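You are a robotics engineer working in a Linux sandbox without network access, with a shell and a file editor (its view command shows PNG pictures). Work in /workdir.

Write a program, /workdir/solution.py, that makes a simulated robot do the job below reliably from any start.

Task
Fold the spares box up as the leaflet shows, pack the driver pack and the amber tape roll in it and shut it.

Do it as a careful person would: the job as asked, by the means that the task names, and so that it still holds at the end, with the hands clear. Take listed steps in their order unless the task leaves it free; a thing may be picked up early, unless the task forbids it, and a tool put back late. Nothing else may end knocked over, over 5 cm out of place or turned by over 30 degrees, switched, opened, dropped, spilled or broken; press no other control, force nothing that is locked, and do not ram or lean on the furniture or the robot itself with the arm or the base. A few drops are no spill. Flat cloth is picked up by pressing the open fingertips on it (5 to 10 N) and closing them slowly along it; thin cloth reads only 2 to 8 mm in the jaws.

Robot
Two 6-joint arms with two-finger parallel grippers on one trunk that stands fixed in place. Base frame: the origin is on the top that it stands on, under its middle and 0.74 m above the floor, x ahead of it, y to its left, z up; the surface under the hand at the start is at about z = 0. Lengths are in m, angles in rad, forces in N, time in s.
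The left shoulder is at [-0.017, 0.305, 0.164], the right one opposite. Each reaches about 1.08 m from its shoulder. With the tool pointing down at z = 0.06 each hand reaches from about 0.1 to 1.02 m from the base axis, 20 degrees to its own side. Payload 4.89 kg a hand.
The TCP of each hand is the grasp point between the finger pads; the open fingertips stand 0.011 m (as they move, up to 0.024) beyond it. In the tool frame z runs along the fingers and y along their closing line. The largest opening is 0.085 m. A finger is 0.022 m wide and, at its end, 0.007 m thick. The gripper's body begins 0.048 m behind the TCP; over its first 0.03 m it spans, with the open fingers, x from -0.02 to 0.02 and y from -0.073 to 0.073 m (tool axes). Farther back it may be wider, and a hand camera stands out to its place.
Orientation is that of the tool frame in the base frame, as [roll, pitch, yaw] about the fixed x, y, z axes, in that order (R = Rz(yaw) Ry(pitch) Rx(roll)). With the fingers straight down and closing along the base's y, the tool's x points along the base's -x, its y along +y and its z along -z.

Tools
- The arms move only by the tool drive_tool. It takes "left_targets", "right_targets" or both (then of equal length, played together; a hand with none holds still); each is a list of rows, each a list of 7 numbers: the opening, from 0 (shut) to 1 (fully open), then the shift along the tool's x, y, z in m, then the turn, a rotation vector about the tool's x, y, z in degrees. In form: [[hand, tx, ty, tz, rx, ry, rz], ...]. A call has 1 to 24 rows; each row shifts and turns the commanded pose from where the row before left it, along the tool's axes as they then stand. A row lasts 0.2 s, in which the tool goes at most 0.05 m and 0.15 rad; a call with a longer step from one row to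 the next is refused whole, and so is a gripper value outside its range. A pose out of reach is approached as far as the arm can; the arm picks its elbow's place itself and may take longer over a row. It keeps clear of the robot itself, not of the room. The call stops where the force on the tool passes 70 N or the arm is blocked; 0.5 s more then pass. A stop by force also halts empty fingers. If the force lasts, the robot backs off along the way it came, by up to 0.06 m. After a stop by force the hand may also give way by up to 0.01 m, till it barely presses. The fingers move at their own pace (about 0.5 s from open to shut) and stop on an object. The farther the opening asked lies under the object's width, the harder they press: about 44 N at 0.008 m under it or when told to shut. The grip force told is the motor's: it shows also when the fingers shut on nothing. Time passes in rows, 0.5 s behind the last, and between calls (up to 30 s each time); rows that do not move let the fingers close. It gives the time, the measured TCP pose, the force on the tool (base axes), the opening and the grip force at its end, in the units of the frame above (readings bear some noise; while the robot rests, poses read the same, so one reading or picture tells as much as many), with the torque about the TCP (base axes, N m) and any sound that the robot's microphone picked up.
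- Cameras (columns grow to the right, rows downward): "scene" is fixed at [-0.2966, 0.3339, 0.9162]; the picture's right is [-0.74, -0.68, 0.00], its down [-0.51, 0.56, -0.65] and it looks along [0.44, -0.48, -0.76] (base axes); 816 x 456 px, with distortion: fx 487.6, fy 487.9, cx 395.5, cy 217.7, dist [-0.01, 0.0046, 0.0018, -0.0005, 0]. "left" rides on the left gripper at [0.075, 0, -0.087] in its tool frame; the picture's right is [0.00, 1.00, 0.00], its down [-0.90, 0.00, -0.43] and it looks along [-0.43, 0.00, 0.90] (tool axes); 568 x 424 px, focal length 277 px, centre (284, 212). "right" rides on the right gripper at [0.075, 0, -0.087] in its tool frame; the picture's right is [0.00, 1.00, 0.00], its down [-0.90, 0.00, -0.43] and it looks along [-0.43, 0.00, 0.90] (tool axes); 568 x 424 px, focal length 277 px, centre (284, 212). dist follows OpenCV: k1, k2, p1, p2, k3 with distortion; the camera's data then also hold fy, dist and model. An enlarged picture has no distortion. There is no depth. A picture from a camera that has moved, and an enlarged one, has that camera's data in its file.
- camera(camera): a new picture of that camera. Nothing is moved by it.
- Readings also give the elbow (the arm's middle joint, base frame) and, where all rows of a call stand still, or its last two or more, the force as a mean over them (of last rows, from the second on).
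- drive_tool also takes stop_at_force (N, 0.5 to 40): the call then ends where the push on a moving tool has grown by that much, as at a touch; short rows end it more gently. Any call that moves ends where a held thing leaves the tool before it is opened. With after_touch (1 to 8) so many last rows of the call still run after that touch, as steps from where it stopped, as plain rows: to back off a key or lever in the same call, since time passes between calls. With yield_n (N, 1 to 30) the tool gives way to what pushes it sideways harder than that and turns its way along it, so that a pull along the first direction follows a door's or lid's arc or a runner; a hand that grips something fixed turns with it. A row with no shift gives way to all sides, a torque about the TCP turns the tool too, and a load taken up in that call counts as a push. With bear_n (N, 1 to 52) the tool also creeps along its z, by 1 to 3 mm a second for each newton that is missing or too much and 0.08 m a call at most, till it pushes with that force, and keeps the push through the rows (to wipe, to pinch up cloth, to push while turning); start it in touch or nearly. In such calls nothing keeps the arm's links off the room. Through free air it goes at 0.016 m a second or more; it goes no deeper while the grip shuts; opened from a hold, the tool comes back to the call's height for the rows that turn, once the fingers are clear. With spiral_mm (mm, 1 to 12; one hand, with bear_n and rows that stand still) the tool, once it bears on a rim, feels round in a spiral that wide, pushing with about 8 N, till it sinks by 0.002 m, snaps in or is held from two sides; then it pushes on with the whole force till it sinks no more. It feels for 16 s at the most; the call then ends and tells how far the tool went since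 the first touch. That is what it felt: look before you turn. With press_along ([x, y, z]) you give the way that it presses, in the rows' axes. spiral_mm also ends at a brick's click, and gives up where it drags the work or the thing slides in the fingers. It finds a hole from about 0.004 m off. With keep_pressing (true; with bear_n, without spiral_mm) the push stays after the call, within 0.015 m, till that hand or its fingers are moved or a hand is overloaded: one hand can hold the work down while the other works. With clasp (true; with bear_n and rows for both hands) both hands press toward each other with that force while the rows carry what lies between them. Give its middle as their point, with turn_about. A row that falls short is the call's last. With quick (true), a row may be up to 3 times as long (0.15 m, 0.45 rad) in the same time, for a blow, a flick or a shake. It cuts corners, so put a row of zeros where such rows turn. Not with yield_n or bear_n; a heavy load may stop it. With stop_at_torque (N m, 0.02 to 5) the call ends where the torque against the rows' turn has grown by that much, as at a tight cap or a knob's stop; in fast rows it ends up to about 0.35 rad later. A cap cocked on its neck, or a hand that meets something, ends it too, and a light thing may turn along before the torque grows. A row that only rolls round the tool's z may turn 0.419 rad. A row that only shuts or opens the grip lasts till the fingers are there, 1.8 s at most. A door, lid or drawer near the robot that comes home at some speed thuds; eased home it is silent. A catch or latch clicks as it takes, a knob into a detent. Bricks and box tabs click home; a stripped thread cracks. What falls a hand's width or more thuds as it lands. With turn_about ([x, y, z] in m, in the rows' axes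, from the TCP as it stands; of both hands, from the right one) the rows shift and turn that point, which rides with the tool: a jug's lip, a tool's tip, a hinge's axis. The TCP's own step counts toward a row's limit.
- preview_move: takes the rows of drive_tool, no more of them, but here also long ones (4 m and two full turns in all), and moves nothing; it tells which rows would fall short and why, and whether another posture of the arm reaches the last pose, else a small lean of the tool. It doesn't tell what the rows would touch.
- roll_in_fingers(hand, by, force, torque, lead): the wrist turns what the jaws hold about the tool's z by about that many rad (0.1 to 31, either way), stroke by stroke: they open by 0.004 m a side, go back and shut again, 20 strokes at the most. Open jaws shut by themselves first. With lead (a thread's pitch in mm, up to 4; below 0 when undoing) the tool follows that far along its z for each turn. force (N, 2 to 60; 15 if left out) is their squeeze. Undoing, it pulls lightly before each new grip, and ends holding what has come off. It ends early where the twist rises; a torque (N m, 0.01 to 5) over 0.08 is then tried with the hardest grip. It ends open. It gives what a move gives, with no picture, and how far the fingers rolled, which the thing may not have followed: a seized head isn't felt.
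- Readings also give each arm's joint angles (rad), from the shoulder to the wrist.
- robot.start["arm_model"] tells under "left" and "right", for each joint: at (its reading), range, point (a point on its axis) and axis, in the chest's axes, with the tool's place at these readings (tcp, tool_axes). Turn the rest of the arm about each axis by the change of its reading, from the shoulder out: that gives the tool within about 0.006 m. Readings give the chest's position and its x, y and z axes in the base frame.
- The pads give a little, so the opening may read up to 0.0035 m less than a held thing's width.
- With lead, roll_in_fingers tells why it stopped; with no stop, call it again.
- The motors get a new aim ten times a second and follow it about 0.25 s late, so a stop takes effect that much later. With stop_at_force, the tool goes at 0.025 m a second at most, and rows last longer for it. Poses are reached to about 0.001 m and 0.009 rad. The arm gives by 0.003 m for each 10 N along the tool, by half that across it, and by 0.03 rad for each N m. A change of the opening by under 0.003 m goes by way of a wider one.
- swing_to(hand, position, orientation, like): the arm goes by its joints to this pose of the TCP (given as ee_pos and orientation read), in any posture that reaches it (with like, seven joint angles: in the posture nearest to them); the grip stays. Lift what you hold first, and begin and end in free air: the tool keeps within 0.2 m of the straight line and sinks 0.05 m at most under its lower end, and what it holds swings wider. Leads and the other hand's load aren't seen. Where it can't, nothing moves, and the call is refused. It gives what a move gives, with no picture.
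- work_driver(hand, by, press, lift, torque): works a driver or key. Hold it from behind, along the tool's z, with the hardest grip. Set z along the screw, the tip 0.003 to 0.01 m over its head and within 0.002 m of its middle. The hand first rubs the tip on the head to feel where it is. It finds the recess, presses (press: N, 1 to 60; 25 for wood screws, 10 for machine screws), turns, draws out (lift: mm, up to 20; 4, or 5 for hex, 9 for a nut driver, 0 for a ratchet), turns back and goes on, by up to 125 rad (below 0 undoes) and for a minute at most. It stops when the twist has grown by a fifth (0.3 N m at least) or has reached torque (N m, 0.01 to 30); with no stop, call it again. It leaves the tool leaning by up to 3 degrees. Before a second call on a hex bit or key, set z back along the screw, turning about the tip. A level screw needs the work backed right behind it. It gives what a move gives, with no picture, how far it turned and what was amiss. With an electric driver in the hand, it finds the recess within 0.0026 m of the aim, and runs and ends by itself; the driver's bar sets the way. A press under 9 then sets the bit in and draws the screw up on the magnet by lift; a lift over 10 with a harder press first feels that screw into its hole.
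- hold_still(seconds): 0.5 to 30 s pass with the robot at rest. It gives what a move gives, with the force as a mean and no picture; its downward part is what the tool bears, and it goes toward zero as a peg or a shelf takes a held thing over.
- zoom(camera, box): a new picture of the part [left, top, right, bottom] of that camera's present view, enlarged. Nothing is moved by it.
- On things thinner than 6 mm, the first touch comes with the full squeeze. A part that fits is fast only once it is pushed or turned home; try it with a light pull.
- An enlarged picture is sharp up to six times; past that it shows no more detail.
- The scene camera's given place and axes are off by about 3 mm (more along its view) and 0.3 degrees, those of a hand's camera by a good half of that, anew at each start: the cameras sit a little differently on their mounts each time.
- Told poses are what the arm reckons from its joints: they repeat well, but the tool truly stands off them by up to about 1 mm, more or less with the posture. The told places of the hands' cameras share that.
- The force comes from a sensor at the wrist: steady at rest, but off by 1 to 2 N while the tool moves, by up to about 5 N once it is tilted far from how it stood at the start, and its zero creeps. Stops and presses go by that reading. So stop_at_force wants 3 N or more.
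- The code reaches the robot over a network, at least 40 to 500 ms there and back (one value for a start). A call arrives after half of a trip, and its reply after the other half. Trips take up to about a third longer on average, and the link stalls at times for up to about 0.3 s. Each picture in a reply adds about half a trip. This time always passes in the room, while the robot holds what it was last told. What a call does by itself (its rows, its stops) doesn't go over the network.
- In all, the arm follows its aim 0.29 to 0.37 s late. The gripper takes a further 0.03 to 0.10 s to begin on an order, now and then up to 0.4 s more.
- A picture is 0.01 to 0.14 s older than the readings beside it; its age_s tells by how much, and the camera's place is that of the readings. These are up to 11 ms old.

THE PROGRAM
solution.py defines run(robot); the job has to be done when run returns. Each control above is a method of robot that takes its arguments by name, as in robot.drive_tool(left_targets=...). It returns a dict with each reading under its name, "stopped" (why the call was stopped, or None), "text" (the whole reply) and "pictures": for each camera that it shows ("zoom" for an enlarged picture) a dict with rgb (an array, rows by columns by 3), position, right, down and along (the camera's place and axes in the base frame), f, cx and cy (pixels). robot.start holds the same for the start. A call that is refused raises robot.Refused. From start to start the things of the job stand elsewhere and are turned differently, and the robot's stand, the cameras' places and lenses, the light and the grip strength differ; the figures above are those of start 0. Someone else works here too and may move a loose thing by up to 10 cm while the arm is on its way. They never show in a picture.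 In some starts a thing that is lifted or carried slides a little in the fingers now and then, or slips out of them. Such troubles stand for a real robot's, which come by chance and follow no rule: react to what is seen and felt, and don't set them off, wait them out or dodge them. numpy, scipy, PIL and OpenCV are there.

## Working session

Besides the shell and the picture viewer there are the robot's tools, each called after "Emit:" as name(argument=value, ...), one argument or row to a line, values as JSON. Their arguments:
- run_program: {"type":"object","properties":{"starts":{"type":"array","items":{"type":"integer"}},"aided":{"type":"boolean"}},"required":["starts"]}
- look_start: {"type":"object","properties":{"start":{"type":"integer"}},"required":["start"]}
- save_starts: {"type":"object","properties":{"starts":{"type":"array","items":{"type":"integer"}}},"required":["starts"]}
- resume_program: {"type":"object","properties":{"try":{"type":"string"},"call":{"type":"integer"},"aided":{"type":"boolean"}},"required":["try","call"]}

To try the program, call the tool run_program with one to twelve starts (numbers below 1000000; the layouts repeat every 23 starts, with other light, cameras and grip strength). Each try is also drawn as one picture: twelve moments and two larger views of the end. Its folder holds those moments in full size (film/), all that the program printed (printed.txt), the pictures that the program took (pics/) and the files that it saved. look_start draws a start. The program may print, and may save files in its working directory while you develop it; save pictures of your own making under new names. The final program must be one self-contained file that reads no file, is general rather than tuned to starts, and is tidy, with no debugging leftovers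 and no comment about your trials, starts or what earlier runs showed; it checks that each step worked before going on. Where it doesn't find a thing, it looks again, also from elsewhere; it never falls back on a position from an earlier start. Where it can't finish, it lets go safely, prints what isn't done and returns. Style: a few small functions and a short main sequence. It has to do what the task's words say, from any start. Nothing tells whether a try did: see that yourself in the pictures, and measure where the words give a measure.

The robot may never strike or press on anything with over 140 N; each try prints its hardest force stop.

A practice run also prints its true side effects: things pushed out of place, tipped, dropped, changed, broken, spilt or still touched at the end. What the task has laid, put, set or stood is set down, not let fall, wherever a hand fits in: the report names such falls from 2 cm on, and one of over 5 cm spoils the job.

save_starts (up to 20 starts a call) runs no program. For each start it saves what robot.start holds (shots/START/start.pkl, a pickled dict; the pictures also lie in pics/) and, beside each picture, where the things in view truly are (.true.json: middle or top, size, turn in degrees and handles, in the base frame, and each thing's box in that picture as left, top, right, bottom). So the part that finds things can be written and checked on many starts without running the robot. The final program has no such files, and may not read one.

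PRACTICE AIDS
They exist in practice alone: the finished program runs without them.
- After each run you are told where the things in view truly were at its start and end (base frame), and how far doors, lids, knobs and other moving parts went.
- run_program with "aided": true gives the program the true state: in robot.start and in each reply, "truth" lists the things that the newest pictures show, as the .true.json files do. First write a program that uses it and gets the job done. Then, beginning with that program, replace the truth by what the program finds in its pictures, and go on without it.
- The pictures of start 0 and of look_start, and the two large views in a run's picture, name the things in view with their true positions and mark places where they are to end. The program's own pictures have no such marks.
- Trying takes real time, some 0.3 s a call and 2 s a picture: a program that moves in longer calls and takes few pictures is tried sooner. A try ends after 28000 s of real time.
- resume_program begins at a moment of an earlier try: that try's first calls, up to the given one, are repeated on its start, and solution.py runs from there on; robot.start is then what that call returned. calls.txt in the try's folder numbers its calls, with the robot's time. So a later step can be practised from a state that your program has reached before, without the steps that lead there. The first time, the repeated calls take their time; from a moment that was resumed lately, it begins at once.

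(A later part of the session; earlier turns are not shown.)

```bash
cd /workdir/dev; for f in dbg.py spy.py res.py t2.py state.py at s l m.py; do echo "== $f"; cat $f; done; ls ../runs | tail -20
```

```text
== dbg.py


# ---- development aids
import builtins, time, pickle
from PIL import Image
np.set_printoptions(precision=4, suppress=True, linewidth=200)
def print(*a):
    with open('log.txt', 'a') as f: builtins.print(*a, file=f)
TRUTH = {}
NAMES = {'side-':'left side','side+':'right side','front ear-':'left front ear','front ear+':'right front ear','back ear-':'left back ear','back ear+':'right back ear','front':'front wall','rim':'wall top','inner':'inner wall','back':'back wall','lid':'lid','wing-':'left lid wing','wing+':'right lid wing','flap':'lid flap'}
SHORT = dict(zip(NAMES,'S- S+ FE- FE+ BE- BE+ FR RIM IN BK LID W- W+ FL'.split()))
def note(rep):
    for t in TRUTH.values(): t['old']=1
    for t in rep.get('truth') or []: TRUTH[t['name']] = dict(t)
    return rep
def true_folds():
    return {k: TRUTH['spares box '+n]['now'] for k, n in NAMES.items() if 'spares box '+n in TRUTH}
def true_box():
    t = TRUTH['spares box']; return np.array([*t['centre'][:2], t['yaw']])
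def true_leaflet():
    t = TRUTH.get('box leaflet')
    return None if t is None else np.array([*place((*t['centre'][:2], t['yaw']), [0, -0.0965, 0])[:2], t['yaw']])
LASTF={}
def peek(rig, cam, tag='', save=None, full=False):
    rep = note(rig.robot.camera(camera=cam))
    if save: Image.fromarray(rep['pictures'][cam]['rgb']).save(save + '.png')
    if 'spares box' in TRUTH:
        f=true_folds()
        b=tuple(true_box()); print(f'   <{tag}>', *(b if b!=LASTF.get('b') else ()), LASTF.update(b=b) or TRUTH['spares box']['tilt'] or '', ' '.join(f"{SHORT[k]}={v:.0f}{'?' if TRUTH['spares box '+NAMES[k]].get('old') else ''}" for k, v in f.items() if full or abs(v-LASTF.get(k,0)) > 0.9))
        LASTF.update({k:v for k,v in f.items() if full or abs(v-LASTF.get(k,0))>0.9})
    return rep['pictures'][cam]
def closeup(rig, name, pt=(0,0,0.03), size=0.16):
    p=rig.robot.start['pictures'].get('scene') or rig.robot.camera(camera='scene')['pictures']['scene']
    d=place(rig.box,pt)-np.array(p['position']); z=d@p['along']; u=p['cx']+p['f']*(d@p['right'])/z; v=p['cy']+p['f']*(d@p['down'])/z; r=p['f']*size/z
    rep=note(rig.robot.zoom(camera='scene',box=[int(max(0,u-1.3*r)),int(max(0,v-r*.75)),int(min(815,u+1.3*r)),int(min(455,v+r*.75))]))
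    Image.fromarray(rep['pictures']['zoom']['rgb']).save(name+'.png')
def show(rig, tag='', hands=HANDS):
    out = f"{tag}"
    Q = turn(Z, -rig.box[2]) if rig.box is not None else np.eye(3); f = lambda v: ','.join(f'{round(x)}' for x in v)
    for h in hands:
        out += f" e={f(Q @ (rig.measured(h)[0] - rig.aim[h][0]) * 1000)} F={f(Q @ rig.force(h))} o={rig.opening(h)*1000:.0f} g={rig.reading[h+chr(95)+"grasp_force"]:.0f}"
    extra=[l for l in rig.reading['text'].split('\n') if not l.startswith(('left_','right_','t:','chest','left joints','right joints','stops so far'))]
    print(out, *extra)
RIGS=[]
NSHOT=[0]
def keep(rig, cam, tag=''):
    rep=note(rig.robot.camera(camera=cam)); pic=dict(rep['pictures'][cam]); out=dict(pic)
    out['rgb']=cv2.imencode('.png',pic['rgb'])[1]; out['cam']=cam; out['tag']=tag
    out['reading']={k:v for k,v in rig.reading.items() if k not in ('pictures','text','truth')}; out['truth']={k:dict(v) for k,v in TRUTH.items()}; out['folds']=dict(rig.folds); out['box']=rig.box
    pickle.dump(out,open(f'p{NSHOT[0]:03d}.pkl','wb')); NSHOT[0]+=1
    return pic
== spy.py

# ---- spying wrappers: log estimates against the truth (if aided) and keep the pictures
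import traceback
TAG=['survey']
def fmt(a,b,m=360):
    d=turn(Z,-b[2])[:2,:2]@(a-b)[:2]*1000
    return '%.1f,%.1f,%.1f'%(*d,(a[2]-b[2]+m/2)%m-m/2)
def spy(robot):
    d,c=robot.drive_tool,robot.camera
    def drive_tool(**k):
        r=d(**k)
        if (r['stopped'] and 'left the tool' not in r['stopped']) or 'heard' in r['text'] or 'out of reach' in r['text']:
            h=list(k)[0][:-8]; print('    !',f"t={r['t']:.0f}",h, (r['stopped'] or '')[:70], *[l[:90] for l in r['text'].split('\n') if 'heard' in l or 'out of reach' in l], np.array(r[h+'_ee_pos']) if r['stopped'] else '')
        return r
    def camera(camera):
        rep=note(c(camera=camera)); rig=RIGS[-1]; out=dict(rep['pictures'][camera])
        out['rgb']=cv2.imencode('.png',out['rgb'])[1]; out['cam']=camera; out['tag']=TAG[0]
        out['reading']={k:v for k,v in rig.reading.items() if k not in ('pictures','text','truth')}; out['truth']={k:dict(v) for k,v in TRUTH.items()}; out['folds']=dict(rig.folds); out['box']=rig.box
        out['offsets']={h:o.copy() for h,o in rig.offsets.items()}; out['leaflet']=rig.room.leaflet; out['items']=dict(rig.items)
        pickle.dump(out,open(f'p{NSHOT[0]:03d}.pkl','wb')); NSHOT[0]+=1
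        return rep
    robot.drive_tool=drive_tool; robot.camera=camera
def wrapped(name,before=None,after=None):
    f=globals()[name]
    def g(*a,**k):
        if before: before(*a,**k)
        try: r=f(*a,**k)
        except Failed as e:
            if not getattr(e,'told',0): print('  FAILED in',name,':',str(e)[:60]); e.told=1
            raise
        if after: after(r,*a,**k)
        return r
    globals()[name]=g
def after_look(views,rig,*s):
    out=f"   <t={rig.reading['t']:.0f} p{NSHOT[0]-1} {rig.box[0]:.3f},{rig.box[1]:.3f},{rig.box[2]:.0f} n={len(views)} a={agreement(views,rig.box,rig.folds):.2f}>"
    T=true_folds()
    if 'spares box' in TRUTH: out+=' e='+fmt(rig.box,true_box())
    else: T=rig.folds
    out+=' '+' '.join(f"{SHORT[k]}={v:.0f}/{rig.folds.get(k,0):.0f}" for k,v in T.items() if abs(v-LASTF.get(k,0))>2.5 or abs(v-rig.folds.get(k,0))>(25 if 'ear' in k else 8))
    LASTF.update({k:v for k,v in T.items() if abs(v-LASTF.get(k,0))>2.5}); print(out)
def after_locate(_,rig,name,views):
    t=TRUTH.get(name); print(f'   <{name[-4:]} p{NSHOT[0]-1}>',np.round(rig.items[name],3), fmt(rig.items[name],np.array([*t['centre'][:2],t['yaw']]),180) if t else '')
def after_survey(_,rig):
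    L=true_leaflet(); r=rig.room; print('leaflet',r.leaflet,fmt(r.leaflet,L) if L is not None and r.leaflet is not None else L,'walls',np.array(r.walls),'x',MAP[r.to_edge>0][:,0].min().round(3),MAP[r.to_edge>0][:,0].max().round(3),'clutter',(r.to_clutter==0).sum(),'off',*(1000*o for o in rig.offsets.values()))
    pickle.dump((r.__dict__,rig.box,rig.items,rig.offsets),open('room.pkl','wb'))
def tag(t): TAG[0]=t; print('#',t)
_init=Rig.__init__
def init(s,robot): spy(robot); _init(s,robot); RIGS.append(s); note(robot.start)
Rig.__init__=init
wrapped('look',None,after_look); wrapped('locate',None,after_locate); wrapped('survey',None,after_survey)
wrapped('fold',lambda rig,step:tag(step)); wrapped('slide_box',lambda *a:tag('slide'),lambda _,rig,s:print('   <goal>',rig.box.round(3)))
wrapped('carry',lambda rig,name,t:tag('carry '+name)); wrapped('confirm')
_run=run
def run(robot):
    try: _run(robot)
    except Exception: print(traceback.format_exc()[-900:])
    print('end t',RIGS[-1].reading['t'],'cpu',round(time.process_time()))
== res.py

# ---- resume helper: state from an earlier run's files
VERB=[0]
_drive=Rig.drive; _perform=perform; INSIDE=[0]
def perform(*a):
    INSIDE[0]=1
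    try: _perform(*a)
    finally: INSIDE[0]=0
def drive(rig,hand,poses,*a):
    if not (VERB[0] and INSIDE[0]): return _drive(rig,hand,poses,*a)
    for i in range(0,len(poses),SPLIT):
        _drive(rig,hand,poses[i:i+SPLIT],*a); show(rig,hand[0]+str(VERB[0]),[hand]); peek(rig,hand,save=f'v{VERB[0]:02d}'); VERB[0]+=1
Rig.drive=drive
SPLIT=99
def begin(robot):
    rig=Rig(robot); state=pickle.loads(__import__('zlib').decompress(STATE))
    rig.room.__dict__.update(state['room']); rig.box,rig.folds,rig.offsets,rig.items=state['box'],state['folds'],state['offsets'],state['items']
    rig.room.to_edge=np.float64(rig.room.to_edge); rig.room.to_clutter=np.float64(rig.room.to_clutter)
    rig.aim={h:shifted(a,0,0.0) for h,a in rig.aim.items()}; rig.clicks=2*(rig.folds.get('front',0)>85)
    return rig
== t2.py
SPLIT=2
def _run(robot):
    rig=begin(robot); VERB[0]=1; fold(rig,'hook')
== state.py

STATE=b'x\x9c\xed\x9d[\x88]\xd7y\xc7g$\xcb\x97q\xa1\x86\x0e%P\x9a\xb1\x1b\x92h|\xb7\xe5\x87\x14j$\xac\x87\x1a\x0fV\xc3\x84\xd2\x14T\x1c\x8d4\'G\xadlY\xa3QZ3Mq\x0b\xb2-2`J\xb6_\x02y(\x91\x9b\xa4M\xa7\xb7\x18\xf4Pp\xe9\xf4\xa5P\x15\x93R\x82\x9b\x97\x9aP\xda\xd2<\xd4\x85\xba\x14J\xdd\xd1\x9c9>g\x9f\xbd\xf7\xda\xeb\xf2\xad\xb5\xd7Z\xfb\xf7\xfd\xc07\xe9\xec\xf5\xad\xbf~^|{\xcf\x993/\xdf\xf6\xc6\xe7\xe6\xe7\xf6\xeb\xcb\xc5\xd1\xed\xdb6.^|\xbe\xb8\xf5Ow\\X?3\xb8\xb0\xbeYl\xff\xe4\x0bW\x9e\x7f\xf1\xa5\x87\x9f;{qc\xfd\xe1\xe7\xaf\\\xd8<\x7ffc\xe3\xccK\xc5\xf6\x8f=\xb7\xb1~\xf6\xe2\x0b\x9777\xae\x9c\xdd,\xbeZl\x1f\xd9\xff\x9d\xc5\xf6\x1d/\x9c\x1b\xfd\x96\xaf\x16+sW\x8b\x93\xf3k\xc5\xab\xc5jqte~\xe5\xf0\xd5bx\xc7\xf6\x91s\x9b/\xbd\xb8~\xeb%\x87\x06\x9f)\xae\xbd6\xfa\xd5\xc3\xdb\xf3?W\x9c:u\xea\x99\x0f\xf7j\xff/+s\x9b\xc5\xda\xb5\x93\x1f\xfb\xbf\xef=\xbbv\xcf\xe7\xdf=~\xee\x0b\xff\xfc\xce\xcf\xfc\xe0o\x8e\xef\xf7{\xe2\xc5\x13\xc5\xde/o\x1f\xf9\xf53\x17.\\.~\xa58:\xbcm\xfb\xf6\xcbg\xcf\\8\xb3\xb1w\xe9\xe1=\xe5\x8b\x0f\x17\xab\x97>y\xe7\xee\x7f\x1d=\xfd\xfa_\xbd\xf7v\xf1\xca\xde\xef\xfa\xf9\xe3\xff1\x8ab}\xfb\x8e\xcd\x8b\xcf\xad\x9f\xfb\xe2z1\xbc}x\xd7\xadM\x0c\xef\x1eo\xe1\xfdg\x87\xf3\xaf\x8c.\xff\xb8\xfa\xf2\xd7\x9ez\xe7\xcdCsW\xdf\xba\xf4\xd6\xe9\xb7\x9e\x06\xc8\x82\xb1\xcf\xc7\x002`\xe2\xf3\x12@\xf2L\xfb\xbc\x00\x908e\x9f?\xf8.@\xca\xcc\xfa\xfc\x1e@\xc2T}\xbe\t\x90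,u>\xdf\x00H\x94z\x9f\xaf\x03$I\x93\xcf\xaf\x03$H\xb3\xcf[\x00\xc9\xa1\xf2y\x00\x90\x18j\x9fW\x01\x92\xa2\xcd\xe7\'\x01\x12\xa2\xdd\xe7e\x80d\xd0\xf1y\x11 \x11\xf4|\x9e\x03H\x02]\x9f\xbf\xff\xe7\x00\xf1\xa3\xef\xf3\x0e@\xf4\x98\xf8|\x15 v\x8c|>\r\x105\xa6>\x1f\x03\x88\x18s\x9f\x17\x00\xa2\xc5\xc6\xe7\xf7\xfe\x0c N\xec|\xbe\x01\x10%\xb6>\xbf\x0e\x10!\xf6>\x0f\x00\xa2\xc3\xc5\xe7\'\x01"\xc3\xcd\xe7E\x80\xa8p\xf5\xf9G\x7f\n\x10\x0f\xee>\xef\x02D\x83\x84\xcf_\x03\x88\x04\x19\x9f/\x01D\x81\x94\xcfO\x03D\x80\x9c\xcfK\x00\x9d#\xe9\xf3\x07\x7f\x02\xd0-\xb2>\xdf\x04\xe8\x14i\x9f\xaf\x03t\x88\xbc\xcf[\x00\x9d\xe1\xc3\xe7U\x80\x8e\xf0\xe3\xf32@\'\xf8\xf2y\x0e\xa0\x03\xfc\xf9\xbc\xf3\xc7\x00\xa1\xf1\xe9\xf3i\x80\xc0\xf8\xf5y\x01 (\xbe}\xbe\xb1\x03\x10\x0e\xff>\x0f\x00\x82\x11\xc2\xe7E\x80@\x84\xf1y\xf7\x8f\x00B\x10\xca\xe7K\x00\x01\x08\xe7\xf3\x12\x80wB\xfa|\xf3;\x00~\t\xeb\xf3\x16\x80WB\xfb\xbc\x0c\xe0\x91\xf0>\xef\xfc!\x80/\xba\xf0y\x01\xc0\x13\xdd\xf8<\xf8\x03\x00\x1ft\xe5\xf3\xee\xb7\x01\xe4\xe9\xce\xe7%\x00q\xba\xf4y\xeb[\x00\xb2t\xeb\xf3\xce7\x01$\xe9\xda\xe7\xc1\xef\x03\xc8\xd1\xbd\xcfKo\x02H\x11\x83\xcf;\xdf\x00\x90!\x0e\x9f\x97~\x0f@\x82h|\xfe:\x80;\xf1\xf8<GQ\xce\x15\x93\xcfK?\r\xe0Fd>\xdf\x07\xe0Bl>\xef|\x02\xc0\x9e\xf8|^\xfa$\x80-1\xfa<\xf8\x14\x80\x1dq\xfa\xbc\xf3i\x00\x1bb\xf5y\xeb(\x809\xf1\xfa\xbc\xb4\x0c`J\xcc>\xef\x02\x18\x12\xb7\xcf\x83\xfb\x01L\x88\xdd\xe7\x85\x07\x00\xf4\x89\xdf\xe7\x1d\x00mR\xf0y\xf9A\x00=\xd2\xf0y\x0b@\x8bT|\xbe\t\xa0A:>/=\x04\xd0FJ>_\x02h!-\x9fw\x01\x94\xa4\xe6\xf3\xe2\xc3\x00\xcd\xa4\xe7\xf3\x00\xa0\x91\x14}\xbe\x01\xd0@\x9a>/<\x02P%]\x9fO\x03\xcc\x90\xb6\xcf;\x00S\xa4\xef\xf3\xdc\xa3\x00#\xf2\xf0y\x19`\x8f||^\x85\xde\x93\x97\xcf[\xd0k\xf2\xf3\xf9:\xf4\x96<}\xbe\t\xbd$_\x9f?\x80\xde\x91\xb7\xcfK\x8fA\x9f\xc8\xdf\xe7\xa7\xa17\xf4\xc3\xe7K\xd0\x0b\xfa\xe3\xf3\xd7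 {\xfa\xe5\xf3.dM\xff|\xfe\x11dK?}^|\x1cr\xa4\xbf>?\t\xd9\xd1o\x9f\x07\x90\x15\xf8\xfc:d\x03>\xdf\xf2\xf9\x06d\x01>\x8f}~\x0f\x92\x07\x9f\xa7}^8\x06)\x83\xcf\xb3>S\xe9\x16>\xd7\xf9|\x1a\x92\x04\x9f\x9b|\xbe\n\xc9\x81\xcf*\x9fw )\xf0\xb9\xcd\xe7\xefC2\xe0\xb3\x8e\xcfsO@\n\xe0\xb3\xae\xcf\x8b\x10=\xf8l\xe2\xf32D\r>\x9b\xfa\xfc$D\x0b>\xdb\xf8\xbc\nQ\x82\xcf\xb6>\x0f :\xf0\xd9\xc5\xe7-\x88\n|v\xf5\xf9u\x88\x06|\x96\xf0\xf9:D\x01>K\xf9|\x03:\x07\x9f%}\xbe\t\x9d\x82\xcf\xf8\x9c\x13\xf8\x8c\xcf9\x81\xcf\xf8\x9c\x13\xf8\x8c\xcf9\x81\xcf\xf8\x9c\x13\xf8\x8c\xcf9\x81\xcf\xf8\x9c\x13\xf8\x8c\xcf9\x81\xcf\xf8\x9c\x13\xf8\x8c\xcf9\x81\xcf\xf8\x9c\x13\xf8\x8c\xcf9\x81\xcf\xf8\x9c\x13\xf8\x8c\xcf9\x81\xcf\xf8\x9c\x13\xf8\x8c\xcf9\x81\xcf\xf8\x9c\x13\xf8\x8c\xcf9\x81\xcf\xf8\x9c\x13\xf8\x8c\xcf9\x81\xcf\xf8\x9c\x13\xf8\x8c\xcf9\x81\xcf\xf8\x9c\x13\xf8\x8c\xcf9\x81\xcf\xf8\x9c\x13\xf8\x8c\xcf9\x81\xcf\xf8\x9c\x13\xf8\x8c\xcf9\x81\xcf\xf8\x9c\x13\xf8\x8c\xcf9\x81\xcf\xf8\x9c\x13\xf8\x8c\xcf9\x81\xcf\xf8\x9c\x13\xf8\x8c\xcf9\x81\xcf\xf8\x9c\x13\xf8\x8c\xcf9\x81\xcf\xf8\x9c\x13\xf8\x8c\xcf9\x81\xcf\xf8\x9c\x13\xf8\x8c\xcf9\x81\xcf\xf8\x9c\x13\xf8\x8c\xcf9\x81\xcf\xf8\x9c\x13\xf8\x8c\xcf9\x81\xcf\xf8\x9c\x13\xf8\x8c\xcf9\x81\xcf\xf8\x9c\x13\xf8\x8c\xcf9\x81\xcf\xf8\x9c\x13\xf8\x8c\xcf9\x81\xcf\xb2>C\xd7\xe0\xb3\x9c\xcf\x10\x03\xf8,\xe33\xc4\x02>\xbb\xfb\x0c1\x81\xcfn>Cl\xe0\xb3\xbd\xcf\x10#\xf8l\xe73\xc4\n>\x9b\xfb\x0c1\x83\xcff>C\xec\xe0\xb3\xbe\xcf\x90\x02\xf8\xac\xe73\xa4\x02>\xb7\xfb\x0c)\x81\xcfj\x9f!5\xf0\xb9\xd9gH\x11|\xae\xf7\x99J\xb5\xf0\xb9\xea3\xa4\x0c>\x97}\x86\xd4\xc1\xe7\x89\xcf\x90\x03\xf8<\xf2\x19r\x01\x9f\x07\x90\x15}\xf7\x19r\xa3\xcf>C\x8e\xf4\xd5g\xc8\x95>\xfa\x0c9\xd37\x9f!w\xfa\xe43\xf4\x81\xbe\xf8\x0c}\xa1\x0f>C\x9f\xc8\xddg\xe8\x1b9\xfb\x0c}$W\x9f\xa1\xaf\xe4\xe83\xf4\x99\xdc|\x86\xbe\x93\x93\xcf\x00\xf9\xf8\x0c0"\x07\x9f\x01&\xa4\xee3@\x99\x94}\x06\xa8\x92\xaa\xcf\x00\xf5\xa4\xe83@\x13\xe9\xf9\x0c\xd0Lj>\x03\xa8H\xcbg\x005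)\xf9\x0c\xd0F:>\x03\xb4\x93\x8a\xcf\x00:\xa4\xe13\x80\x1e)\xf8\x0c\xa0K\xfc>\x03\xe8\x13\xbb\xcf\x00&\xc4\xed3\x80\x191\xfb\x0c`J\xbc>\x03\x98\x13\xab\xcf\x006\xc4\xe93\x80\x1d1\xfa\x0c`K|>\x03\xd8\x13\x9b\xcf\x00.D\xe63\x80\x13\x11\xf9\xfc2\x80+\xf1\xf8\x0c\xe0N4>\x03\x08\x10\x87\xcf\x002\xc4\xe03\x80\x14o<87\xaab\xb3X\xdb^\xd8\xbc\xf8\xdc\xd9\x0bW67\xd77\x8a\xe1\xed\xc3\xbbV\xe6\xae\x16\xc3\xbb_-V\x8b\xa3+\xf3+\xef?;\x9c\x7f\xa5\x18\xde\x7f\xed\xa9w\xde<\xb4\xff\xa2\xa5\xfbFO\xb1w>=z7\xc8\xe0\xfe\xd1\xbb\xaa\xb7\x0e\xbe{u\xf7\xa1\xd1\xa7|,\x1c|f\xde\xf2\xc1gP\xdf<\xf8\xe9=\x97\x0e~F\xe2\xe2\xc1\xcf\x1c\xbf\xf1\xf8\xc2\xb1[\x9c>\xb6\xb3\xcf\xdc\x13\xcb\xfb\xac>\xb1\xb5\xc7\xf5=n\x02xa\xdf\xe6\xfbF6\x8f|\xbe\xf5\xfe\xd3\x91\xcd#\x9fw\x0f|\xbe\xf5\xc9b#\x9b\x97\x0fl\x1e\xf9|\xe9\xc0\xe7[?\x99yd\xf3\xc8\xe7\xd3\x07>\xcf=1w`3>\x83o\x0e\x9e`\xe33d\xc1\xe4k\xe6\xf8\x0c\xe93k3>C\xca\x8cL\xae\xda\x8c\xcf\x90"U\x9b\xab\xa73>C*L\x7f\xd7V\xd9\xe6\xfa\xd3\x19\x9f!f\xeal\x9e\x9c\xce\xed\xd3\x06>CL,\x95>\x1dCe\xb3\xde\xb4\x81\xcf\xd0%\xb3.\xcf\xce\x1a\xd5\xd3\xd9|\xda\xc0g\x08E\xf9s\xc3\xc6\x9f\xefX\xb5\x99i\x03R\xa0j\xf3\xf83\xa5w\xa7\xde\xb7\xd1v:\xe33\xc4\xc1\xe4L\x9e\xb6y\xb7\xc6\xe6\xf2\xe9\xac\x9e6\xf0\x19\xba\xa1\xear\xd5f\xd5\xe9\xcc\xf4\x0c1Q\xfd\xd9\x15\xf56\xeb\x9c\xcez\xd3\x06>\x83?\xaa&\xabm\xd69\x9d\x996\xa0+\xa6-\x9ev\xb9\xcd\xe6\xf2\xe9\xcc\xb4\x01q\xa0ry\xda\xe6\xbaY\xa3z:\xab\xa7\r|\x06\xdfT\x7fvr\xd9e\x1d\x9b\xebOg\xa6\r\x08O\xbd\xcbu6\xd7\xcd\x1a:\xa73>C8\xa6\x1dV\xb9\xac\xb6\xb9|:\xf3l\x03\xba\xa2\xde\xe4\xb1\xcb\xd3\'\xf3\xb4\xcdM\xb3\x06\xf7\x82\xd0-;\x8fT\x19\xbblbs\xdb\xec\x8c\xcf\x10\x826\x97\x9bl\xae\x9b5\x98\x9d\xa1k\xa6\rnr\xd9\xd4fNg\xe8\x8a&\x93g]\xae\xda\\7kp:C\xb7l=Z\xc7\xcd\xda\x93Ye\xb3\xeaN\x10\x9f!\x14\xcd&\xd7\x9f\xccm6s:C\x97\x94\r\x9e5\xb9\xfed6\xb3\x19\x9f!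 \x8d&O\\\xae\xce\x19U\x9b\xebf\rNg\x08\xcd\xb4\xbf*\x97]l\xc6g\x08\x85\xca\xe4Y\x97\xd563k@\xf7\x94\xfd\xad\x9a<\xeb26C\xcc\xa8L\x9e\xb8\\>\x99\x9blf\xd6\x80\xae\xd9}\xac\x89Y\x97\xcb\'36C\x8c\xa8<\x9e\x98<{2\xb7\xdb\xcc\xac\x01]P\xf6\xd7\xdcel\x86\x98Py<\xed\xb2\xead\xae\xb7\x19\x9f!<\x83\xc7\x9b\xb8\xd1\xe8ru\xce\xc0f\x88\x03]\x93g]\xc6f\x88\x91\xb2\xbd\xf5&7\xb9\x8c\xcd\x10\x1bm&O\\\xae?\x99\xb1\x19b\xa2\xecn\x9b\xc9\xf5\'36C,\xa8=V\xb9\\>\x99\xb1\x19b`\xd6\xdez\x93\xab.\xd7\xcd\x19\xd8\x0c]\xd3\xe6\xf1\xc4\xe4\xea\xc9\xcc\x9c\x01\xb1\xb1s\xac\x99:\x93g]\xc6f\x88\x896\x8fu\\\xc6f\x88\x85\xaa\xbd\xf5&W]\xe6d\x86\xf8h\xf7xbr\xd5el\x86\xb8XV\xb2\x8a\xcb\x90\x14\xed\x1eO\x9b\x8c\xcb\x107\xb3\xee\xb6\x9b\x8c\xcb\x10/\xed\x1e\xe32\xa4\xc3\xac\xb9M\x1e\xe32\xa4\x80\x8e\xc7\x98\x0c\xa90k.&C\xca`1\x00\x00\x00\x00\x00\x00\x00\x00\x00\x00\x00\x00\x00\x00\x00\x00\x00\x00\x00\x00\x00\x00\x00\x00\x00\x00\x00\x00\x00\x00\x00\x00\x00\x00\x00\x00\x00\x00\x00\x00\x00\x00\x00\x00\x00\x00\x00\x00\x00\x00\x00\x00\x00\x00\x00\x00\x00\x00\x00\x00\x00\x00\x00\x00\x00\x00\x00\x00\x00\x00\x00\x00\x00\x00\x00\x00\x00\x00\x00\x00\x00\x00\x00\x00\x00\x00\x00\x00\x00\x00\x00\x00\x00\x00\x00\x00\x00\x00\x00\x00\x00\x00\x00\x00\x00\x00\x00\x00\x00\x00\x00\x00\x00\x00\x00\x00\x00\x00\x00\xe4\xc6u\x11\xba\xde\x05\xf4\x1b\x19\x8b1\x1b\xbaf\xd6\xbf-\x11\xb0\x1a\\p?Ge<V{\xdduJ\x107\x12\xf3\xc0\xac\x81\xab"4{\xdduf\x10#\xf2\xa7\xab\xca\xcee%\xba^\xe34T\x91\x9f\x12L\xdc\xd5\xa5\xdd\xea\xaes\x84\xee\xf19%\xc8x\xac\xf2\x1a\xa7aB\xbd\xcb\xf2\x86\xce\x89\xd0d5N\xc3M\r\x93\xddOR\x95\x9d;\xc7T\xe8z\xdd\xe4t\xd7\xe9BH\xaa.KO\tf\xf6\xea\xd0l\xf5\xac\xd3\x9c\xd2}B\xe5\xb2\xfc\x94\xe0\xee\xb1\xca\xeb6\xa7\xbb\xce\x1a|\xd3\xe4\xb2\xcc\x94\xd0\xccig\xda\xad.;\x8d\xd1\xb93{2W]\x96?]\x9b\xfd\\P\xa2\xe7u\xd39\xcd\xdc\x91?&.K\xcc\x05&\xf6\xea\xd0du\xfd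)\xcd\xdc\x917\xd36\xcf\xba\xdcl\xb2\xfb\x94\xe0\xeeq\xb3\xd7MN3w\xe4\xcd\xf5\x1a\x9b\xab\xe7\xb2\xc4\x94\xd0\xcc\x8d\xc7]i\xb3\xba\xf9\x94\xc6\xe8\x9c\xa8\x9b3\x9a]\x96?]\x9b\xfc\x1c(\xd1\xb1\xba\xde\xe89\x8c\xce\x98\xe69C\xe5\xb2\xccd\xa0o\xaf\x0e\xf5V\xabNi\x8c\xce\x8d\xe69\xa3\xecr\x93\xc9\xeeS\x82\x84\xc9mV\x97\x9d\xc6\xe8\\i\xb2y\xf6d\xaesY\xde\xceE\'\x9a\xac.;]\x9d;0:\x17\xd467\xbb,}\xb66\x19\xba\xfb\x98\x8av\xafUFO\x9f\xd2\xb3Fw\xfd\xe7\x026\xe8\xd8<\xeb\xb2\xfc\x94\xa0\xefo\x1b\xe6Nct>\xd4\xdb<Wcs\xd5e\xc9)\xc1\xdd\xe3f\xaf\xcbN\xeb\x1a\xcd\xcc\x91\x1e*\x9b\xcbs\xc6\xac\xcd\xaeS\x82\x8aKN\xa8\x9c.\x9f\xd2\x18\x9d\x1bm6\x9b\xb8,q\xa6\xd6\x1b\xba\xa4\xa4\xcdj\xd5)=k\xf4\xe4Y\x073Gz\xd8\xd8\\5Yf:\xd0\xf7\xb7\x8d:\xab\xebNi\x8c\xce\x8b\xc9\xac\xd1ns\xf9d\xaew\xd9mJ\x900\xb9\xde\xea\xb2\xd3*\xa3\x999\xd2\xc5\xdc\xe6\xd9\x93\xd9mJPs\xf3Q[TN\xdb\x1b\xdd\xf5\x9f\x16\xb4Q\x9e5&O\xe8\xd46\xcf\xba,\x7f\xb6\xd69\xba\xa5Dmu\x9d\xd1\x8b\xb5F3s\xa4\x8b\x8b\xcdU\x97\xe5MV\x1b\xackw\xd9\xe9\xea\xdc\xa1k4>\xc7\x8dz\xd6\xd0\xb1\xb9\xdee\xfb)A\xc2\xe4z\xab\x9bO\xe9&\xa3\xcb3\x07\'t\xfc\x98\xdb\xbcXk\xb3\xcb\x94\xa0f\xd9\x9a\xaa\xd3u\xa7t\x9d\xd1\xe5)\x9a\x13:\x15\xdag\x8dz\x9b\xcbs\x86\xec\x94\xa06y\xe7\x11\x15*\xab\xebN\xe9\x89\xd1\x93;\xc3\xa6\x99\x83\x13:~\xa6OgS\x9b\xcb\'\xb3\xf4\x94\xa0k\xb0\x9e\xdde\xa7\xcd\x8c\xe6\x84N\x85\xea\xe9\\\x9e5\xdam\x9e=\x99%\xa6\x04\xfd\xd3\xd8\xc6\xe9z\xa3\x9bf\x0eN\xe8\x94h>\x9d\'\x93s\xbb\xcd\xb3.\xcb{\xb9`E\xd5i}\xa3\xdb\xee\n\xf19>\xeaO\xe7\xbaYc\xf2L\xa3\xc9f\xc9)Am\xf2\xe0a\x15\xcdVW\xe7\x8e\x89\xd1M3G\xf5\xae\x90\xaf\x14\xc6\x8b\xfat6\xb7\xd9\x9f\xcbj\x87\xdb\xdd\xaesZetu\xe6`\x86\x8e\x1d\x9d\xd3\xb9n\xd6h\xb3\xd9uJ0;\x8fu\x9d\xae\x1a=\x99:T3G\xf3\x0c\x8d\xcfq1{:7\xdd\t\xaam.\xcf\x19\xb6SB\x1b\xbb\x0f\xd9P\xeft\xbb\xd1\xea\x13\x9a{\xc2\x18\xb9^\xebs\xf5N\xb0n\xd6\x98\xb5\xb9\xc9e7\x87\x9b\\^R\xa2vzbt\xd3\xcc\xd1|BsO\x183\xed\xb3sy\xd60\xb5Y\xdae\xb5\xc5j\xb3u\x8c\xae?\xa1\xeb\x9fC\xe3s|4\x9d\xce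;\x95\xd3\xb9n\xd6\x98\xcc\xcd\xd36\xcf\xbal7%\x98\x9d\xc7zV7\x1b]\x9e9\x9a\x9fr\xf0\x8c#f\x9a\xef\x05\x9bOg=\x9b\xed\xa6\x84v\xb6\x1e4Emty\x8aV\x9f\xd0L\x1c\xb1\xd3~/X\x7f:\xd7\xcd\x1aU\x9b\xe5,\xaesy\xe7\x01\x15uN\xcf\x1a\xad{B3q\xa4\x82\xea^\xb0\xfad\xa3z:\xb7\xdb,c\xf2\xc4e\xb5\xc5\xcdfO\x9f\xd2e\xa3\xebO\xe8\xeash|\x8e\x1d\xf5\xb3\x8d\xfa\'\x1b\xf5\xb3F\x9b\xcd\xe6SB\x1d\xe6.\x97\xcf\xea\xf2\x19]\x9e9\x9a\x9fr\xe0s*\x98M\x1b\xf5\xa7\xf3drn\xb2Y\xc2\xc9\xe9W\x0e\xee7\xa1zJ\x97\x8dV\x9f\xd0L\xd0)a7m\xa8N\xe7\x89\xcd\xe5\x93\xd9\xf6d\x9de\xda\xd4\xa5e\x15U\xa7\xcbs\xb4\xfa\x84\xb6{\xc6\xd1\xf5\x9fg\xdf\xd1\x9d6\xaa\xcf\x9d\xebO\xe7Y\x9b]\xe7\x84z\x97\xd5\x1e\xd7{\xad2\x9a\x89#\x17L}\xae>\xd9\xa8\xce\x1a\x93I\xa3\xec\xb2\xd9\x94\xd0\x84\x99\xcb\xb3F\x97g\x8e\xe6\xa7\x1c\xf8\x9c"v\xd3\xb3\xfat\xae\xb7\xd9\xd5\xc8\xb1\x93\xe3\x7f\xdb\xf9\xb4.uF7\xcf\xd0\xf8\x9c2n\xcf6\x9aO\xe7\xc9\xac1m\xb3\x9d\xc7U\xa6\\\xfd\xa4\x8a\xaa\xd1\xe5\x99\x03\x9fsCv\xda\x08i\xb3\xda\xe4Y\xab\xcbF\xe3s\xae\xd8\xfa\xdc\xfcd\xa3:kL\xdb\xac?%(\'\x08m\x97\xcbF\xe3s\xde\xe8\xbdsCw\xda\xa8\xce\xceM6\x9b\xfa83=\x8c\xff\xcb}Z\xe0so\x90\xb9\x1bl:\x9d\'\xb3\xc6\xc4f;\x93k8\xb0uNY\xf8\xdc/\xdc\xbe\x96\xa2\xe3\xb3O\x9b\xd5.\x7fd\xf4\xc1\xd9>\x9e\xa0\xc7w\x84\xe3g\xd0\xe3\xf7q\x8c\x9f\xd8\x8d\xdf\t=~\x02=~\x0f\xc7\xf8+*\xe3\xf7$\x8d\xbf\xefj\xfc}\x84\xf8\xdc5\xae\xef\xdc0\xf1y\xcaf\xbd)A1=\xe8\xdb\x8c\xcf}\xc2~\xdap\xf0\xd9\xc0\xc5\xda\xe9Ak\xce\xc0\xe7>"7m\x98\xf9lg\xb3]\xe1s\x7f\x90y\xe7F\xd3\xb3\xe7\xf1\xdd\xe0xz\x1eO\x1b!m\xc6\xe7>\xe1\xefk)\xd3O7\xf0\x19B\xe0\xeb\x9d\x1bMO7\xf0\x19|\xe2\xf3\x9d\x1b\xaa\xa7\x1b\xf8\x0c>\x08\xf1\xce\x8d\xae\xef\x06\xf1\xb9?\x84z\xe7\x06>C\x08\xa4|V\xbfs\xa3\xdb\xe9\x19\x9f\xfbB\xe8wn\xe03\xf8$\xdcW\xba\xbb\xbc\x1b\xc4\xe7\xbe\xe0\xff\xd9s\xfd;7\xf0\x19|\xe0\xf7nP\xfa\x9d\x1b\xf8\x0cj\xc2\xdd\rv\xf7l\x03\x9f\xfb\x83\x0f\x9f\xe3\xfaJ\xf7\x81\xcd\xbc\x9f\xbf\x17\xf8\xf69\x86g\x1b\xf8\xdc\x1fB\xf9\xdc\xe5\xb3\x8d\xe9i\x03\x9f\xf3&\xb8\xcf\x91L\xcf\xf8\x9c\'}\xf5\x99\xcf\x93\xc9\x93\x89\xcf\xe3\x9f\xff3\xfey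)\xe3\xefL\x19\x7f5e\xfcN\xfe\xf1\xd3\xe7\xf1\xa7\x97\x8f\x9f\xd6\x8d?\x7f1\xae\xf7\xf1\xb7\xf9\xac\xf7\x89\x8c\xf8\x9c\n}\xf0\xd9\xf4n\x10\x9f\xd3\x05\x9f\xf9\xbc\xdc\x9c\xc8\xdf\xe7\x8f>\xdd@\xec\xe9\x06>\xc7K\x7f|\xf6\xfbi\x8c\xf8\x1c\x07\xbd\xf0\xb9\xf6t\xe6\xe9F\x8e\xe4\xee\xb3\xde\xe9\x8c\xcf\xb9\xd07\x9f\xdbOg|N\x99\xbc}n\xbf\x17\xe4\xe9F^\xf4\xc3g\xbd{A\x9en\xa4O\xf6>[\xdc\x0b\xf2t#]r\xf6Y\xe2^\x90i#-\xf2\xf5\xb9\xf9\xa7L\xd8\xdc\x0b\xe2s\x1ad\xee\xb3\xc3\xbd\xa0z\xda\xc0\xe78\xc9\xd5\xe7\xaa\xcd\xb6\xf7\x82L\xcf)\x91\xbb\xcf\xa6?ES\xe2\xd9\x06>wG\x9e>\xd7\xcf\x1ar\xf7\x82L\x1b\xb1\x12\xb3\xcf6?\'\xa5\xecs\xfd\xac!{/\x88\xcf\xa1y\xe3\x99\x83?\xe6b\xb3X\xdb\xbem\xed\xcc\xc6z1\xbc}x\xd7\xca\xdc\xd5bx\xf7\xab\xc5jqte~\xe5\xfdg\x87\xf3\xaf\x14\xc3{\xb6\x0f\xad=V\\{m\xf4\x9f\x0fo\xcf\xfffq\xea\xd4\xa9g>\xdc\xab\xfd\xbf\xac\xcc\xed]\xe4\xdaS\xff\xba:o\xa6\x18EQ\x14EQ\x14EQ\x96%={\xcf\xb7\x96\xf0\x82=\xad\xf6\x9c\x89Z\xa2\xb4r&i\xe7\xd2\xcc\x99\xa4\x1dK;g\x92v*\x83\x9c\x89\xda\xa1\xccr&i\xdb2\xcd\x99\xa4\xed\xca<g\x92\xb6*\x9b\xa0\x89\xda\xa6H:P\xd9\x05M\xd2\xa6e\x993I\x9b\x96u\xd0DmT\x0e9\x93\xb4A9\xe5L\xea\xfaE\xcea\x8a\x9c\xc3\x14)\x87)b\x0eS\xe4\x1c\xa6\x889T\x91s\x98"\xe60E\xcea\x8a\x98\xc3Tkb\xe4,R\xedq\x91\xb3D\x91s\xa0\xd2H\x8b\x9c%J#-r\x96(\x8d\xb4\xc8Y\xa0\xc89L\xe9\xa4E\xce\xeeE\xcea\x8a\x9c\xc3\x94VZ\xe4\xec\\\xc6i\x91\xb3UY\xa4E\xce\x16e\x95\x169\x1b\x97mZ\xe4lV\x0ei\x91\xb3A9YI\xce\xda\xe5\xf6\x7f?9\xeb\x16\xa7l\x98"\xe70\xc5\xd8\x10\xa6\x98\xcf\xbc\x17\xf7ua\x8a\x87Ba\x8a\x98\xc3\x149\x87)r\x0eS\xc4\x1c\xa6\xc89L\x91s\x98"\xe60E\xcea\x8a\x98C\x14\xa7\xb3\xff\x9a\x9d\x9c\xc9\xd9O\x11\xf3Ly\xda?1\xcf\x149\x87)?\t\x90\xf2ly\xc9\x00\x9b+E\xcea\x9a\xf3\x12BJ9\x07j\xae\xef9\x87j\xce\xc7:)\r\xcf\x01s\x0e\xf0\xb3&\x84W\x90\xabP\xcd\xf9H\xa1\xa79+\xf7J\xce\xcd\xcd\xe9\xb5\xae\xb7Y\xf9\x18jR\x8e7\xe7\xb6`Zz\xaf\xdd\xab\xf2r"]7\xaf-wy\xc9\xd2\t\xc6"\xe7\xbaW\xc8\x06\xd1\xb0n\x829\xeb\xf5\xdeQ\xce\x8d1\xf7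,\xe7\x9a\x97\x88%\xd1\x9cq\xb49\xeb\xc4"\x9e\xb3c\x14\xea\x98\xa3\xccY\xd1\x9dn\xef-\xbb\xf6\x10\x059\x87\t:\xbd\x9c%r\xb1\xca\xd9)\x8d\xe4r\x16I\x85\x9c[\x8b\x9c\xc3T\x979;\xc4\xe1\xf1\xd2>J(\x94\x08s\x8e+\xe8\x8cs\x8e*h\xa1P,cv\xf96l\x9f\x17\x17/\xa9L\xac2v\xca\xc2\xef\xd5eK.\x12\xe3x\x9d\x93\xf0{u\xd9\xaa\xed$p\xce\xb6Q\xf8\xbd\xbal5\xb6\x112g\xcb,\x12\xcaY\xd1\x069\x0b\x96\xa2\tr\x0eT!s\xb6\t\xc3\xe3\xa5\x85K\xdd\x029K\x159\x87\xa9\x88r\xb6\x88#\x95\x9c[[ g\x89jo!l\xce\xc6y\x90s\x90\x9c=^Z\xb4\xfa\x94s\x97IG\x97\xb3Y\x16\x9e//V\x1aK\x9b\xf5\xea\x96\xb1i\x12\xbe\xaf/U:\x0b\x9buj\x1f\xafE\x12\xbe\xaf/Tz\xcb\x9a\xf5i\xbbu\xab \xc2\xad\xe4Tzk\x196\'\xb0w\xdd\xed\x07[\xc8\xa9t\xd72oNb\xff\x1a\x01\x04Z\xc6\xb5t\xd7\xb2i\xce{\x02\x12\x0b\xb4\xaf\xe2^\x06k\xd95\'\x16\x84\xd1\x17\xd4$\xae.R\x16KY\xf7&\x1a\x87\xbfr\x0fUw\xeb\xc6\xafq[.\xb6r\rU{\xe3\x86\xafq_0\xb2rI\xd4d\xd7F/\x12Z3\xae\xb2\r\xd4l\xcf&/\x12\\6\xaa\xb2\xd9\x97\xe9\x86\xb5_$\xberLe\xbf9\xdd\xcd\xea\xbd\xc8\xd3\xe2\x11\x95\xe3\x0e\xdb\xb7\xaa\xf1\x1a\x9f\xcbGT\x02\xdbTn\xb4\xe5\xf7\x8b,\xdf\x9b\xa4[.\xe4s\xe9\xb6%\xa2*\x99M\x1a\xc6\xe0\xb8h\xfb\x021\x96\xc0&\xcdbpZPg\x81h\xcbu\x8fF1X/\xa6\xbb@\xcc\xe5\xb6E\xa3\x18\xec\x962X \xf2r\xd8\xa2Q\x0c\x96q\xea/\x10}Yo\xd1(\x06\xeb@u\x17H\xa1\xac\xb6e\xf6\xfb\x85\xe2U5\x94BYl\xcb\xec\xf7\x8b\x05\xdc\xdcP*e\xb8+\xb3\x18dSN:g\xc3\x1b<rv)r\x8e\xad\xc89L\x91s\x98"\xe70E\xcea\x8a\x9c\xc3\x149\x87\xa9Ns\xee`\xbf\xd5\n\xd3\x1b9\x87i\xd1l\x11\xc1\x8c\x05\xf7\xe0Va\x1a5\xbb\xbcP\xc0r\xed\x0bT\x98v\xcd.\xec\x1c\xad\\\xe3b\x15\xa6g\xb3k\xba\xa4*\xd6\xb2l\x05\xea\xdc\xf0rv\x89\x8au\xeb\xa1\x02\xf5ox!\xfb\xae\xdc\xda\xf4W\x81\xb6ax\t\xd7\xae\xcc\x1b\xf4]\x81\xf6b\xfaj\x91\xb6\xf4Z\x0bSb\x1bRo\xc9\xf4uA\x9a\nYb\x1bRo\xcc\xf8\x15^\xbb\t_B\xdbi\xdf\x9fi\x14\xbe\xfa\xe8\xa8\x84\xb6\xe3a\x8f1\xf4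 W2\xbb\xf1\xb1\xd3N\x17\x17/\x91\xdd\xf8\xd9oW\xebz)\x89\xcdx\xdap7\xabz*\x81\xcd\xf8\xdaq7\xab\xfa)\x81\xbd\xf8\xdbq\'\x8b\xfa)\x81\x04\xfdm\xb9\x93E\xfd\x94@\x82\x1e\xf7\xdc\xc5\x9a~J"A\x7f{\xee`I?%\x92\xa0\xc7Mw\xb0\xa4\x97\x92\x89\xd0\xdf\xa6\xc3\xaf\xe8\xa7\x842\xf4\xb7\xed\xe0\x0b\xfa)\xa9\x0c\xbdm;\xf4z\x9eJ,D_\xfb\x0e\xbd\x9e\xa7\x12\x0b\xd1\xdb\xce\xc3\xae\xe6\xab\xe42\xf4\xb5\xf3\xa0\x8b\xf9*\xc1\x0c\xbdm=\xe8b\x9eJ2D_{\x0f\xb8\x94\xb7\x12\r\xd1\xd7\xe6\x03.\xe5\xabdS\xf4\xb4\xfb`\x0b\xf9+\xe1\x14=m?\xd8B\xdeJ:F?\xdb\x0f\xb6\x90\xaf\x92N\xd1\xd3\xfe\x03-\xe3\xaf\xc4S\xf4\x14@\xa0e\xbc\x95|\x8c\xbe\x02\x08\xb3\x8a\xaf\xf2\x92\xa4\xa7\x08\x82,\xe2\xa9<E\xe9+\x82\x10kx)\x8fqz\xc9 \xc0\x12^\xcak\xa0\x1eR\xf0|yo\xe5;R\xe9 \xbc^\xdcc\xf9\x0fU6\n\x8f\x97\xf6Z!b\x95L\xc3\xd7u}W\x98\\\xe5\xf2\xf0sU\xff\x15*Y\xa9H\xbc\\\xb4\xf5\xe2\xceW&g\xcb,|^[\xb0\xbcda}Q\xf7$\xfc^\xddgc\x16\xfd\xda^S&\x07\xdf\xd7\xf7\xd1\x95]\xbf\xb6\xd7\x94\x89\xc1\xfb\x02>\xda\xb2\xea\xd7\xf2\x92B)\xf8_\xc1C[V\xfdZ^2\xc8w\xcf\xc9\xac!\xdf\x97M\xbfvW\x0c\xf3\xdd\xa0B\x8b\xc87f\xd1\xaf\xf8\x05\xa5\xb7#\xb6\x96xgF\xad\n_\xce\xdbn\x04\x17\x15\xefM\xa7G\xd9\xaby\xdd\x8b\xe4\xc2\xe2\xcd\xb55(z1\xff[\x91n@\xb4;\xc9ku\x9f\xb3\x876\x84\xfa\x13\xddi\x87\xfb\xf0\xdb\x8b{\x83\x92;\xedp\x1baZr\xe8Pr\xa7\xdd\xed"d_v-J\xee\xb4\xb3M\x84l\xcb\xb2I\xc9\x9dv\xb4\x85\xb0mYv)\xb9\xd3nv\x10\xb8-\xcb.%w\xda\xcd\x0e\x02\xb7e\xd9\xa6\xe4N;\xd9@\xe8\xb6,\xdb\x94\xdci\'\x1b\x08\xdd\x96e\x9f\x82;\xed\xa4\xff\xf0}\xd9\xf5)\xb8\xd3N\xfa\x0f\xdf\x97]\xa3\x82;\xed\xa0\xfb\x0e\xfa\xb2lUp\xab\xe1\x9b\xef\xa2/\xcbV\x05\xb7\x1a\xbe\xf9.\xfa\xb2\xecUp\xab\xc1{\xef\xa4/\xcb^\x05\xb7\x1a\xbc\xf7N\xfa\xb2lVn\xab\xc1[\xef\xa81\xbbf\xe5\xb6\x1a\xbc\xf5\x8e\x1a\xb3kVn\xab\xc1[\xef\xa81\xbbf\xe5\xb6\x1a\xbc\xf5\x8e\x1a\xb3kVn\xab\xc1[\xef\xac5\x9bf\xc5\xb6\x1a\xbeu\xe7\xe6B\xbewJj\xabb-\xdb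,n\xd9\xa0\\\xe7n\xf9\xb8\xed\xc2{\xeb\x86\xa5^\xc2w\xb3"[uk\xd2qq\xc1\xf2\xd8\xac\xc4V\xad\xdb\x93X\\\xbc\xfc4+\xb0U\xbb\x1c\xdd[\xf7[\xc2\xcd:o\xd5)L\xd7\xc5\xfd\x97T\xb3\xae[\x95\x88\xd4z\xf1P%\xd0\xac\xb7\x9c(\x8a\xa2(\x8a\xa2(\xaa\'\xf5\xc6/\x1d\x1a\xfdC\xb1Y\xac]\xd9>\xbcv\xf17\x8a\xe1\xed\xc3\xbbV\xe6\xae\x16\xc3\xbb_-V\x8b\xa3+\xf3+\x87\xf7\xfe\xe5\x9e\xedC\x83\xcf\x14\xd7^\x1b\xfd\xb7\xc3\xc3\xc5S\xa7N=\xf3\xe1^\xed\xffeen\xef\xf5\xd7N~\xec?\xbf\xf1\xee\xfb?\xfb\x0f\x7f{\xfcK\xbf\xfb\xe1\xbf\x7f\xf7w\xde>\xfe\xcd\xaf|\xfd[\xff\xf8\xc1\xda\x89[\x97\xdf>2\xb8x\xe1\xdc\xe5\xe2\xcb\xc5\xd1\xed#\x97\xcf\x9f[\x7f\xa8\x18\xfe\xd4\xf0\xe3\'\xef\xdco\xe0\x9d_<Q\xbc\xb2w\xed\xd1/=0\xfdK\'\xc6\xbf\xb40\xd8\xb8\xf8\xc2\xe6\xbd\xebg6\xf6_\xba\xd7\xd2\xf9\x96\x96N\xde\xf9\xd9\x83\x9d\xce^\xe1\x81beu\xfb\xae\xb53g\x7f\xed\xa3\xeb\xfd\xf2\xc9;?_\xfa\xdd\x1f\xfd\xf2\x03\x07\xbf\\\xba\xd8\x95\xed;.\x0e\x06\x97\xd77G[\xba\xed\xc2\xfa`\xb3!\xbc\x9f\xd8\x8b\xe6\x7f\xbf\xfd\xfe\xf7\x9e];\xf1\xf6\xe8\xef\x8f\x1e\x1f\xff\xfb(\x9a\x8d\xf3_\x1c\xb6\xbf\xfa\x0b\xe3W\x1d\xfc\xfd\xb3\xc7G\x7fnG\xceo\xae??j\xe3\xees\x1b\xe7\xbf\xb4\xbeq\xef\x8b{\xad7\\\xef\xe3{\xd7{\xf7\xef\xfe\xfbs?|\xf3\xef\x8f\xbf\xf4o\x9fz\xec\xce\xef\xfc\xd3\xf1\xd1\xbe\xee\xfd\xcb\xfdn~\xfc\xcc\xf3k{\x97\xd8<\xf3\xe2\xfa\xbd\x1b\x17/\\P\\\xe7\x13?\xf8\x9f\xdf\xfa\xd5\xbf\xf8\xeb\xe3\xbf\xfd\xc6\xc9\xaf\\\xf8\x97\x1f\x8e\xae\xf3\xf2/\xec\xff\x81_\xb9\xf2\xf0\xff\x03x\xafhs'
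< truncated lines 139-161 >
...             if not(lo<=a<=hi) and not (nm[1]=='E' and -14<a<2) and not (nm,round(a/10)) in (('FR',3),('FR',9),('RIM',5),('RIM',9),('RIM',10),('IN',0),('IN',8),('IN',9),('LID',9),('LID',0)) and a!=0: out+=f'<{nm}={a}/{b}>'
        elif l.startswith('!'): out+=' cc' if 'click, click' in l else ' {'+re.sub(r'stopped in row \d+ \(\w+ hand\): |the force on the tool | hand out of reach.*can','',l[2:])[:70]+'}'
        elif l.startswith('leaflet'): out+=' '+re.sub(r'\s+',' ',l.split('] ',1)[1] if l[8]=='[' else l).split(' off')[0]
        elif l.startswith(('<','Looking')): pass
        else: out+=' ['+l[:150]+']'
    print(out,f'err {worst}')
== l
#!/bin/bash
n=${1:-1}
for d in $(ls -d /workdir/runs/* | sort -t/ -k4 -n | tail -$n); do echo "#### $d"; cut -c1-220 $d/log.txt | sed -z 's/\n   </ </g'; done
== m.py
#!/usr/bin/env python3
"""montage: m.py [-c cols] [-w width] files... -> tmp/a.png ; names without / are taken from the newest run"""
import sys,glob,os
from PIL import Image, ImageDraw
a=sys.argv[1:]; cols=2; W=None; run=sorted(glob.glob('/workdir/runs/*'),key=lambda p:int(os.path.basename(p).split('_')[0]))[-1]
while a and a[0][0]=='-':
    if a[0]=='-c': cols=int(a[1])
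    if a[0]=='-w': W=int(a[1])
    if a[0]=='-r': run=glob.glob(f'/workdir/runs/{int(a[1]):03d}_*')[0]
    a=a[2:]
fs=[]
for x in a:
    fs+=sorted(glob.glob(x if x[0]=='/' else os.path.join(run,x if x.endswith('g') else x+'.png')))
ims=[Image.open(f).convert('RGB') for f in fs]
if W: ims=[i.resize((W,int(i.height*W/i.width)),Image.LANCZOS) for i in ims]
w=max(i.width for i in ims); h=max(i.height for i in ims)
out=Image.new('RGB',(w*min(cols,len(ims)),h*((len(ims)+cols-1)//cols)))
for k,(i,f) in enumerate(zip(ims,fs)):
    ImageDraw.Draw(i).text((3,3),os.path.basename(os.path.dirname(f))[:14]+' '+os.path.basename(f)[:-4],fill=(255,0,0)); out.paste(i,((k%cols)*w,(k//cols)*h))
out.save('/workdir/tmp/a.png'); print(run,len(fs),out.size)
067_start4
068_start2
068_start8
069_start2
070_start2
071_start8
072_start8
073_start8
074_start0
074_start1
074_start11
074_start14
074_start3
074_start6
075_start14
076_start14
077_start3
078_start3
079_start3
080_start14
```

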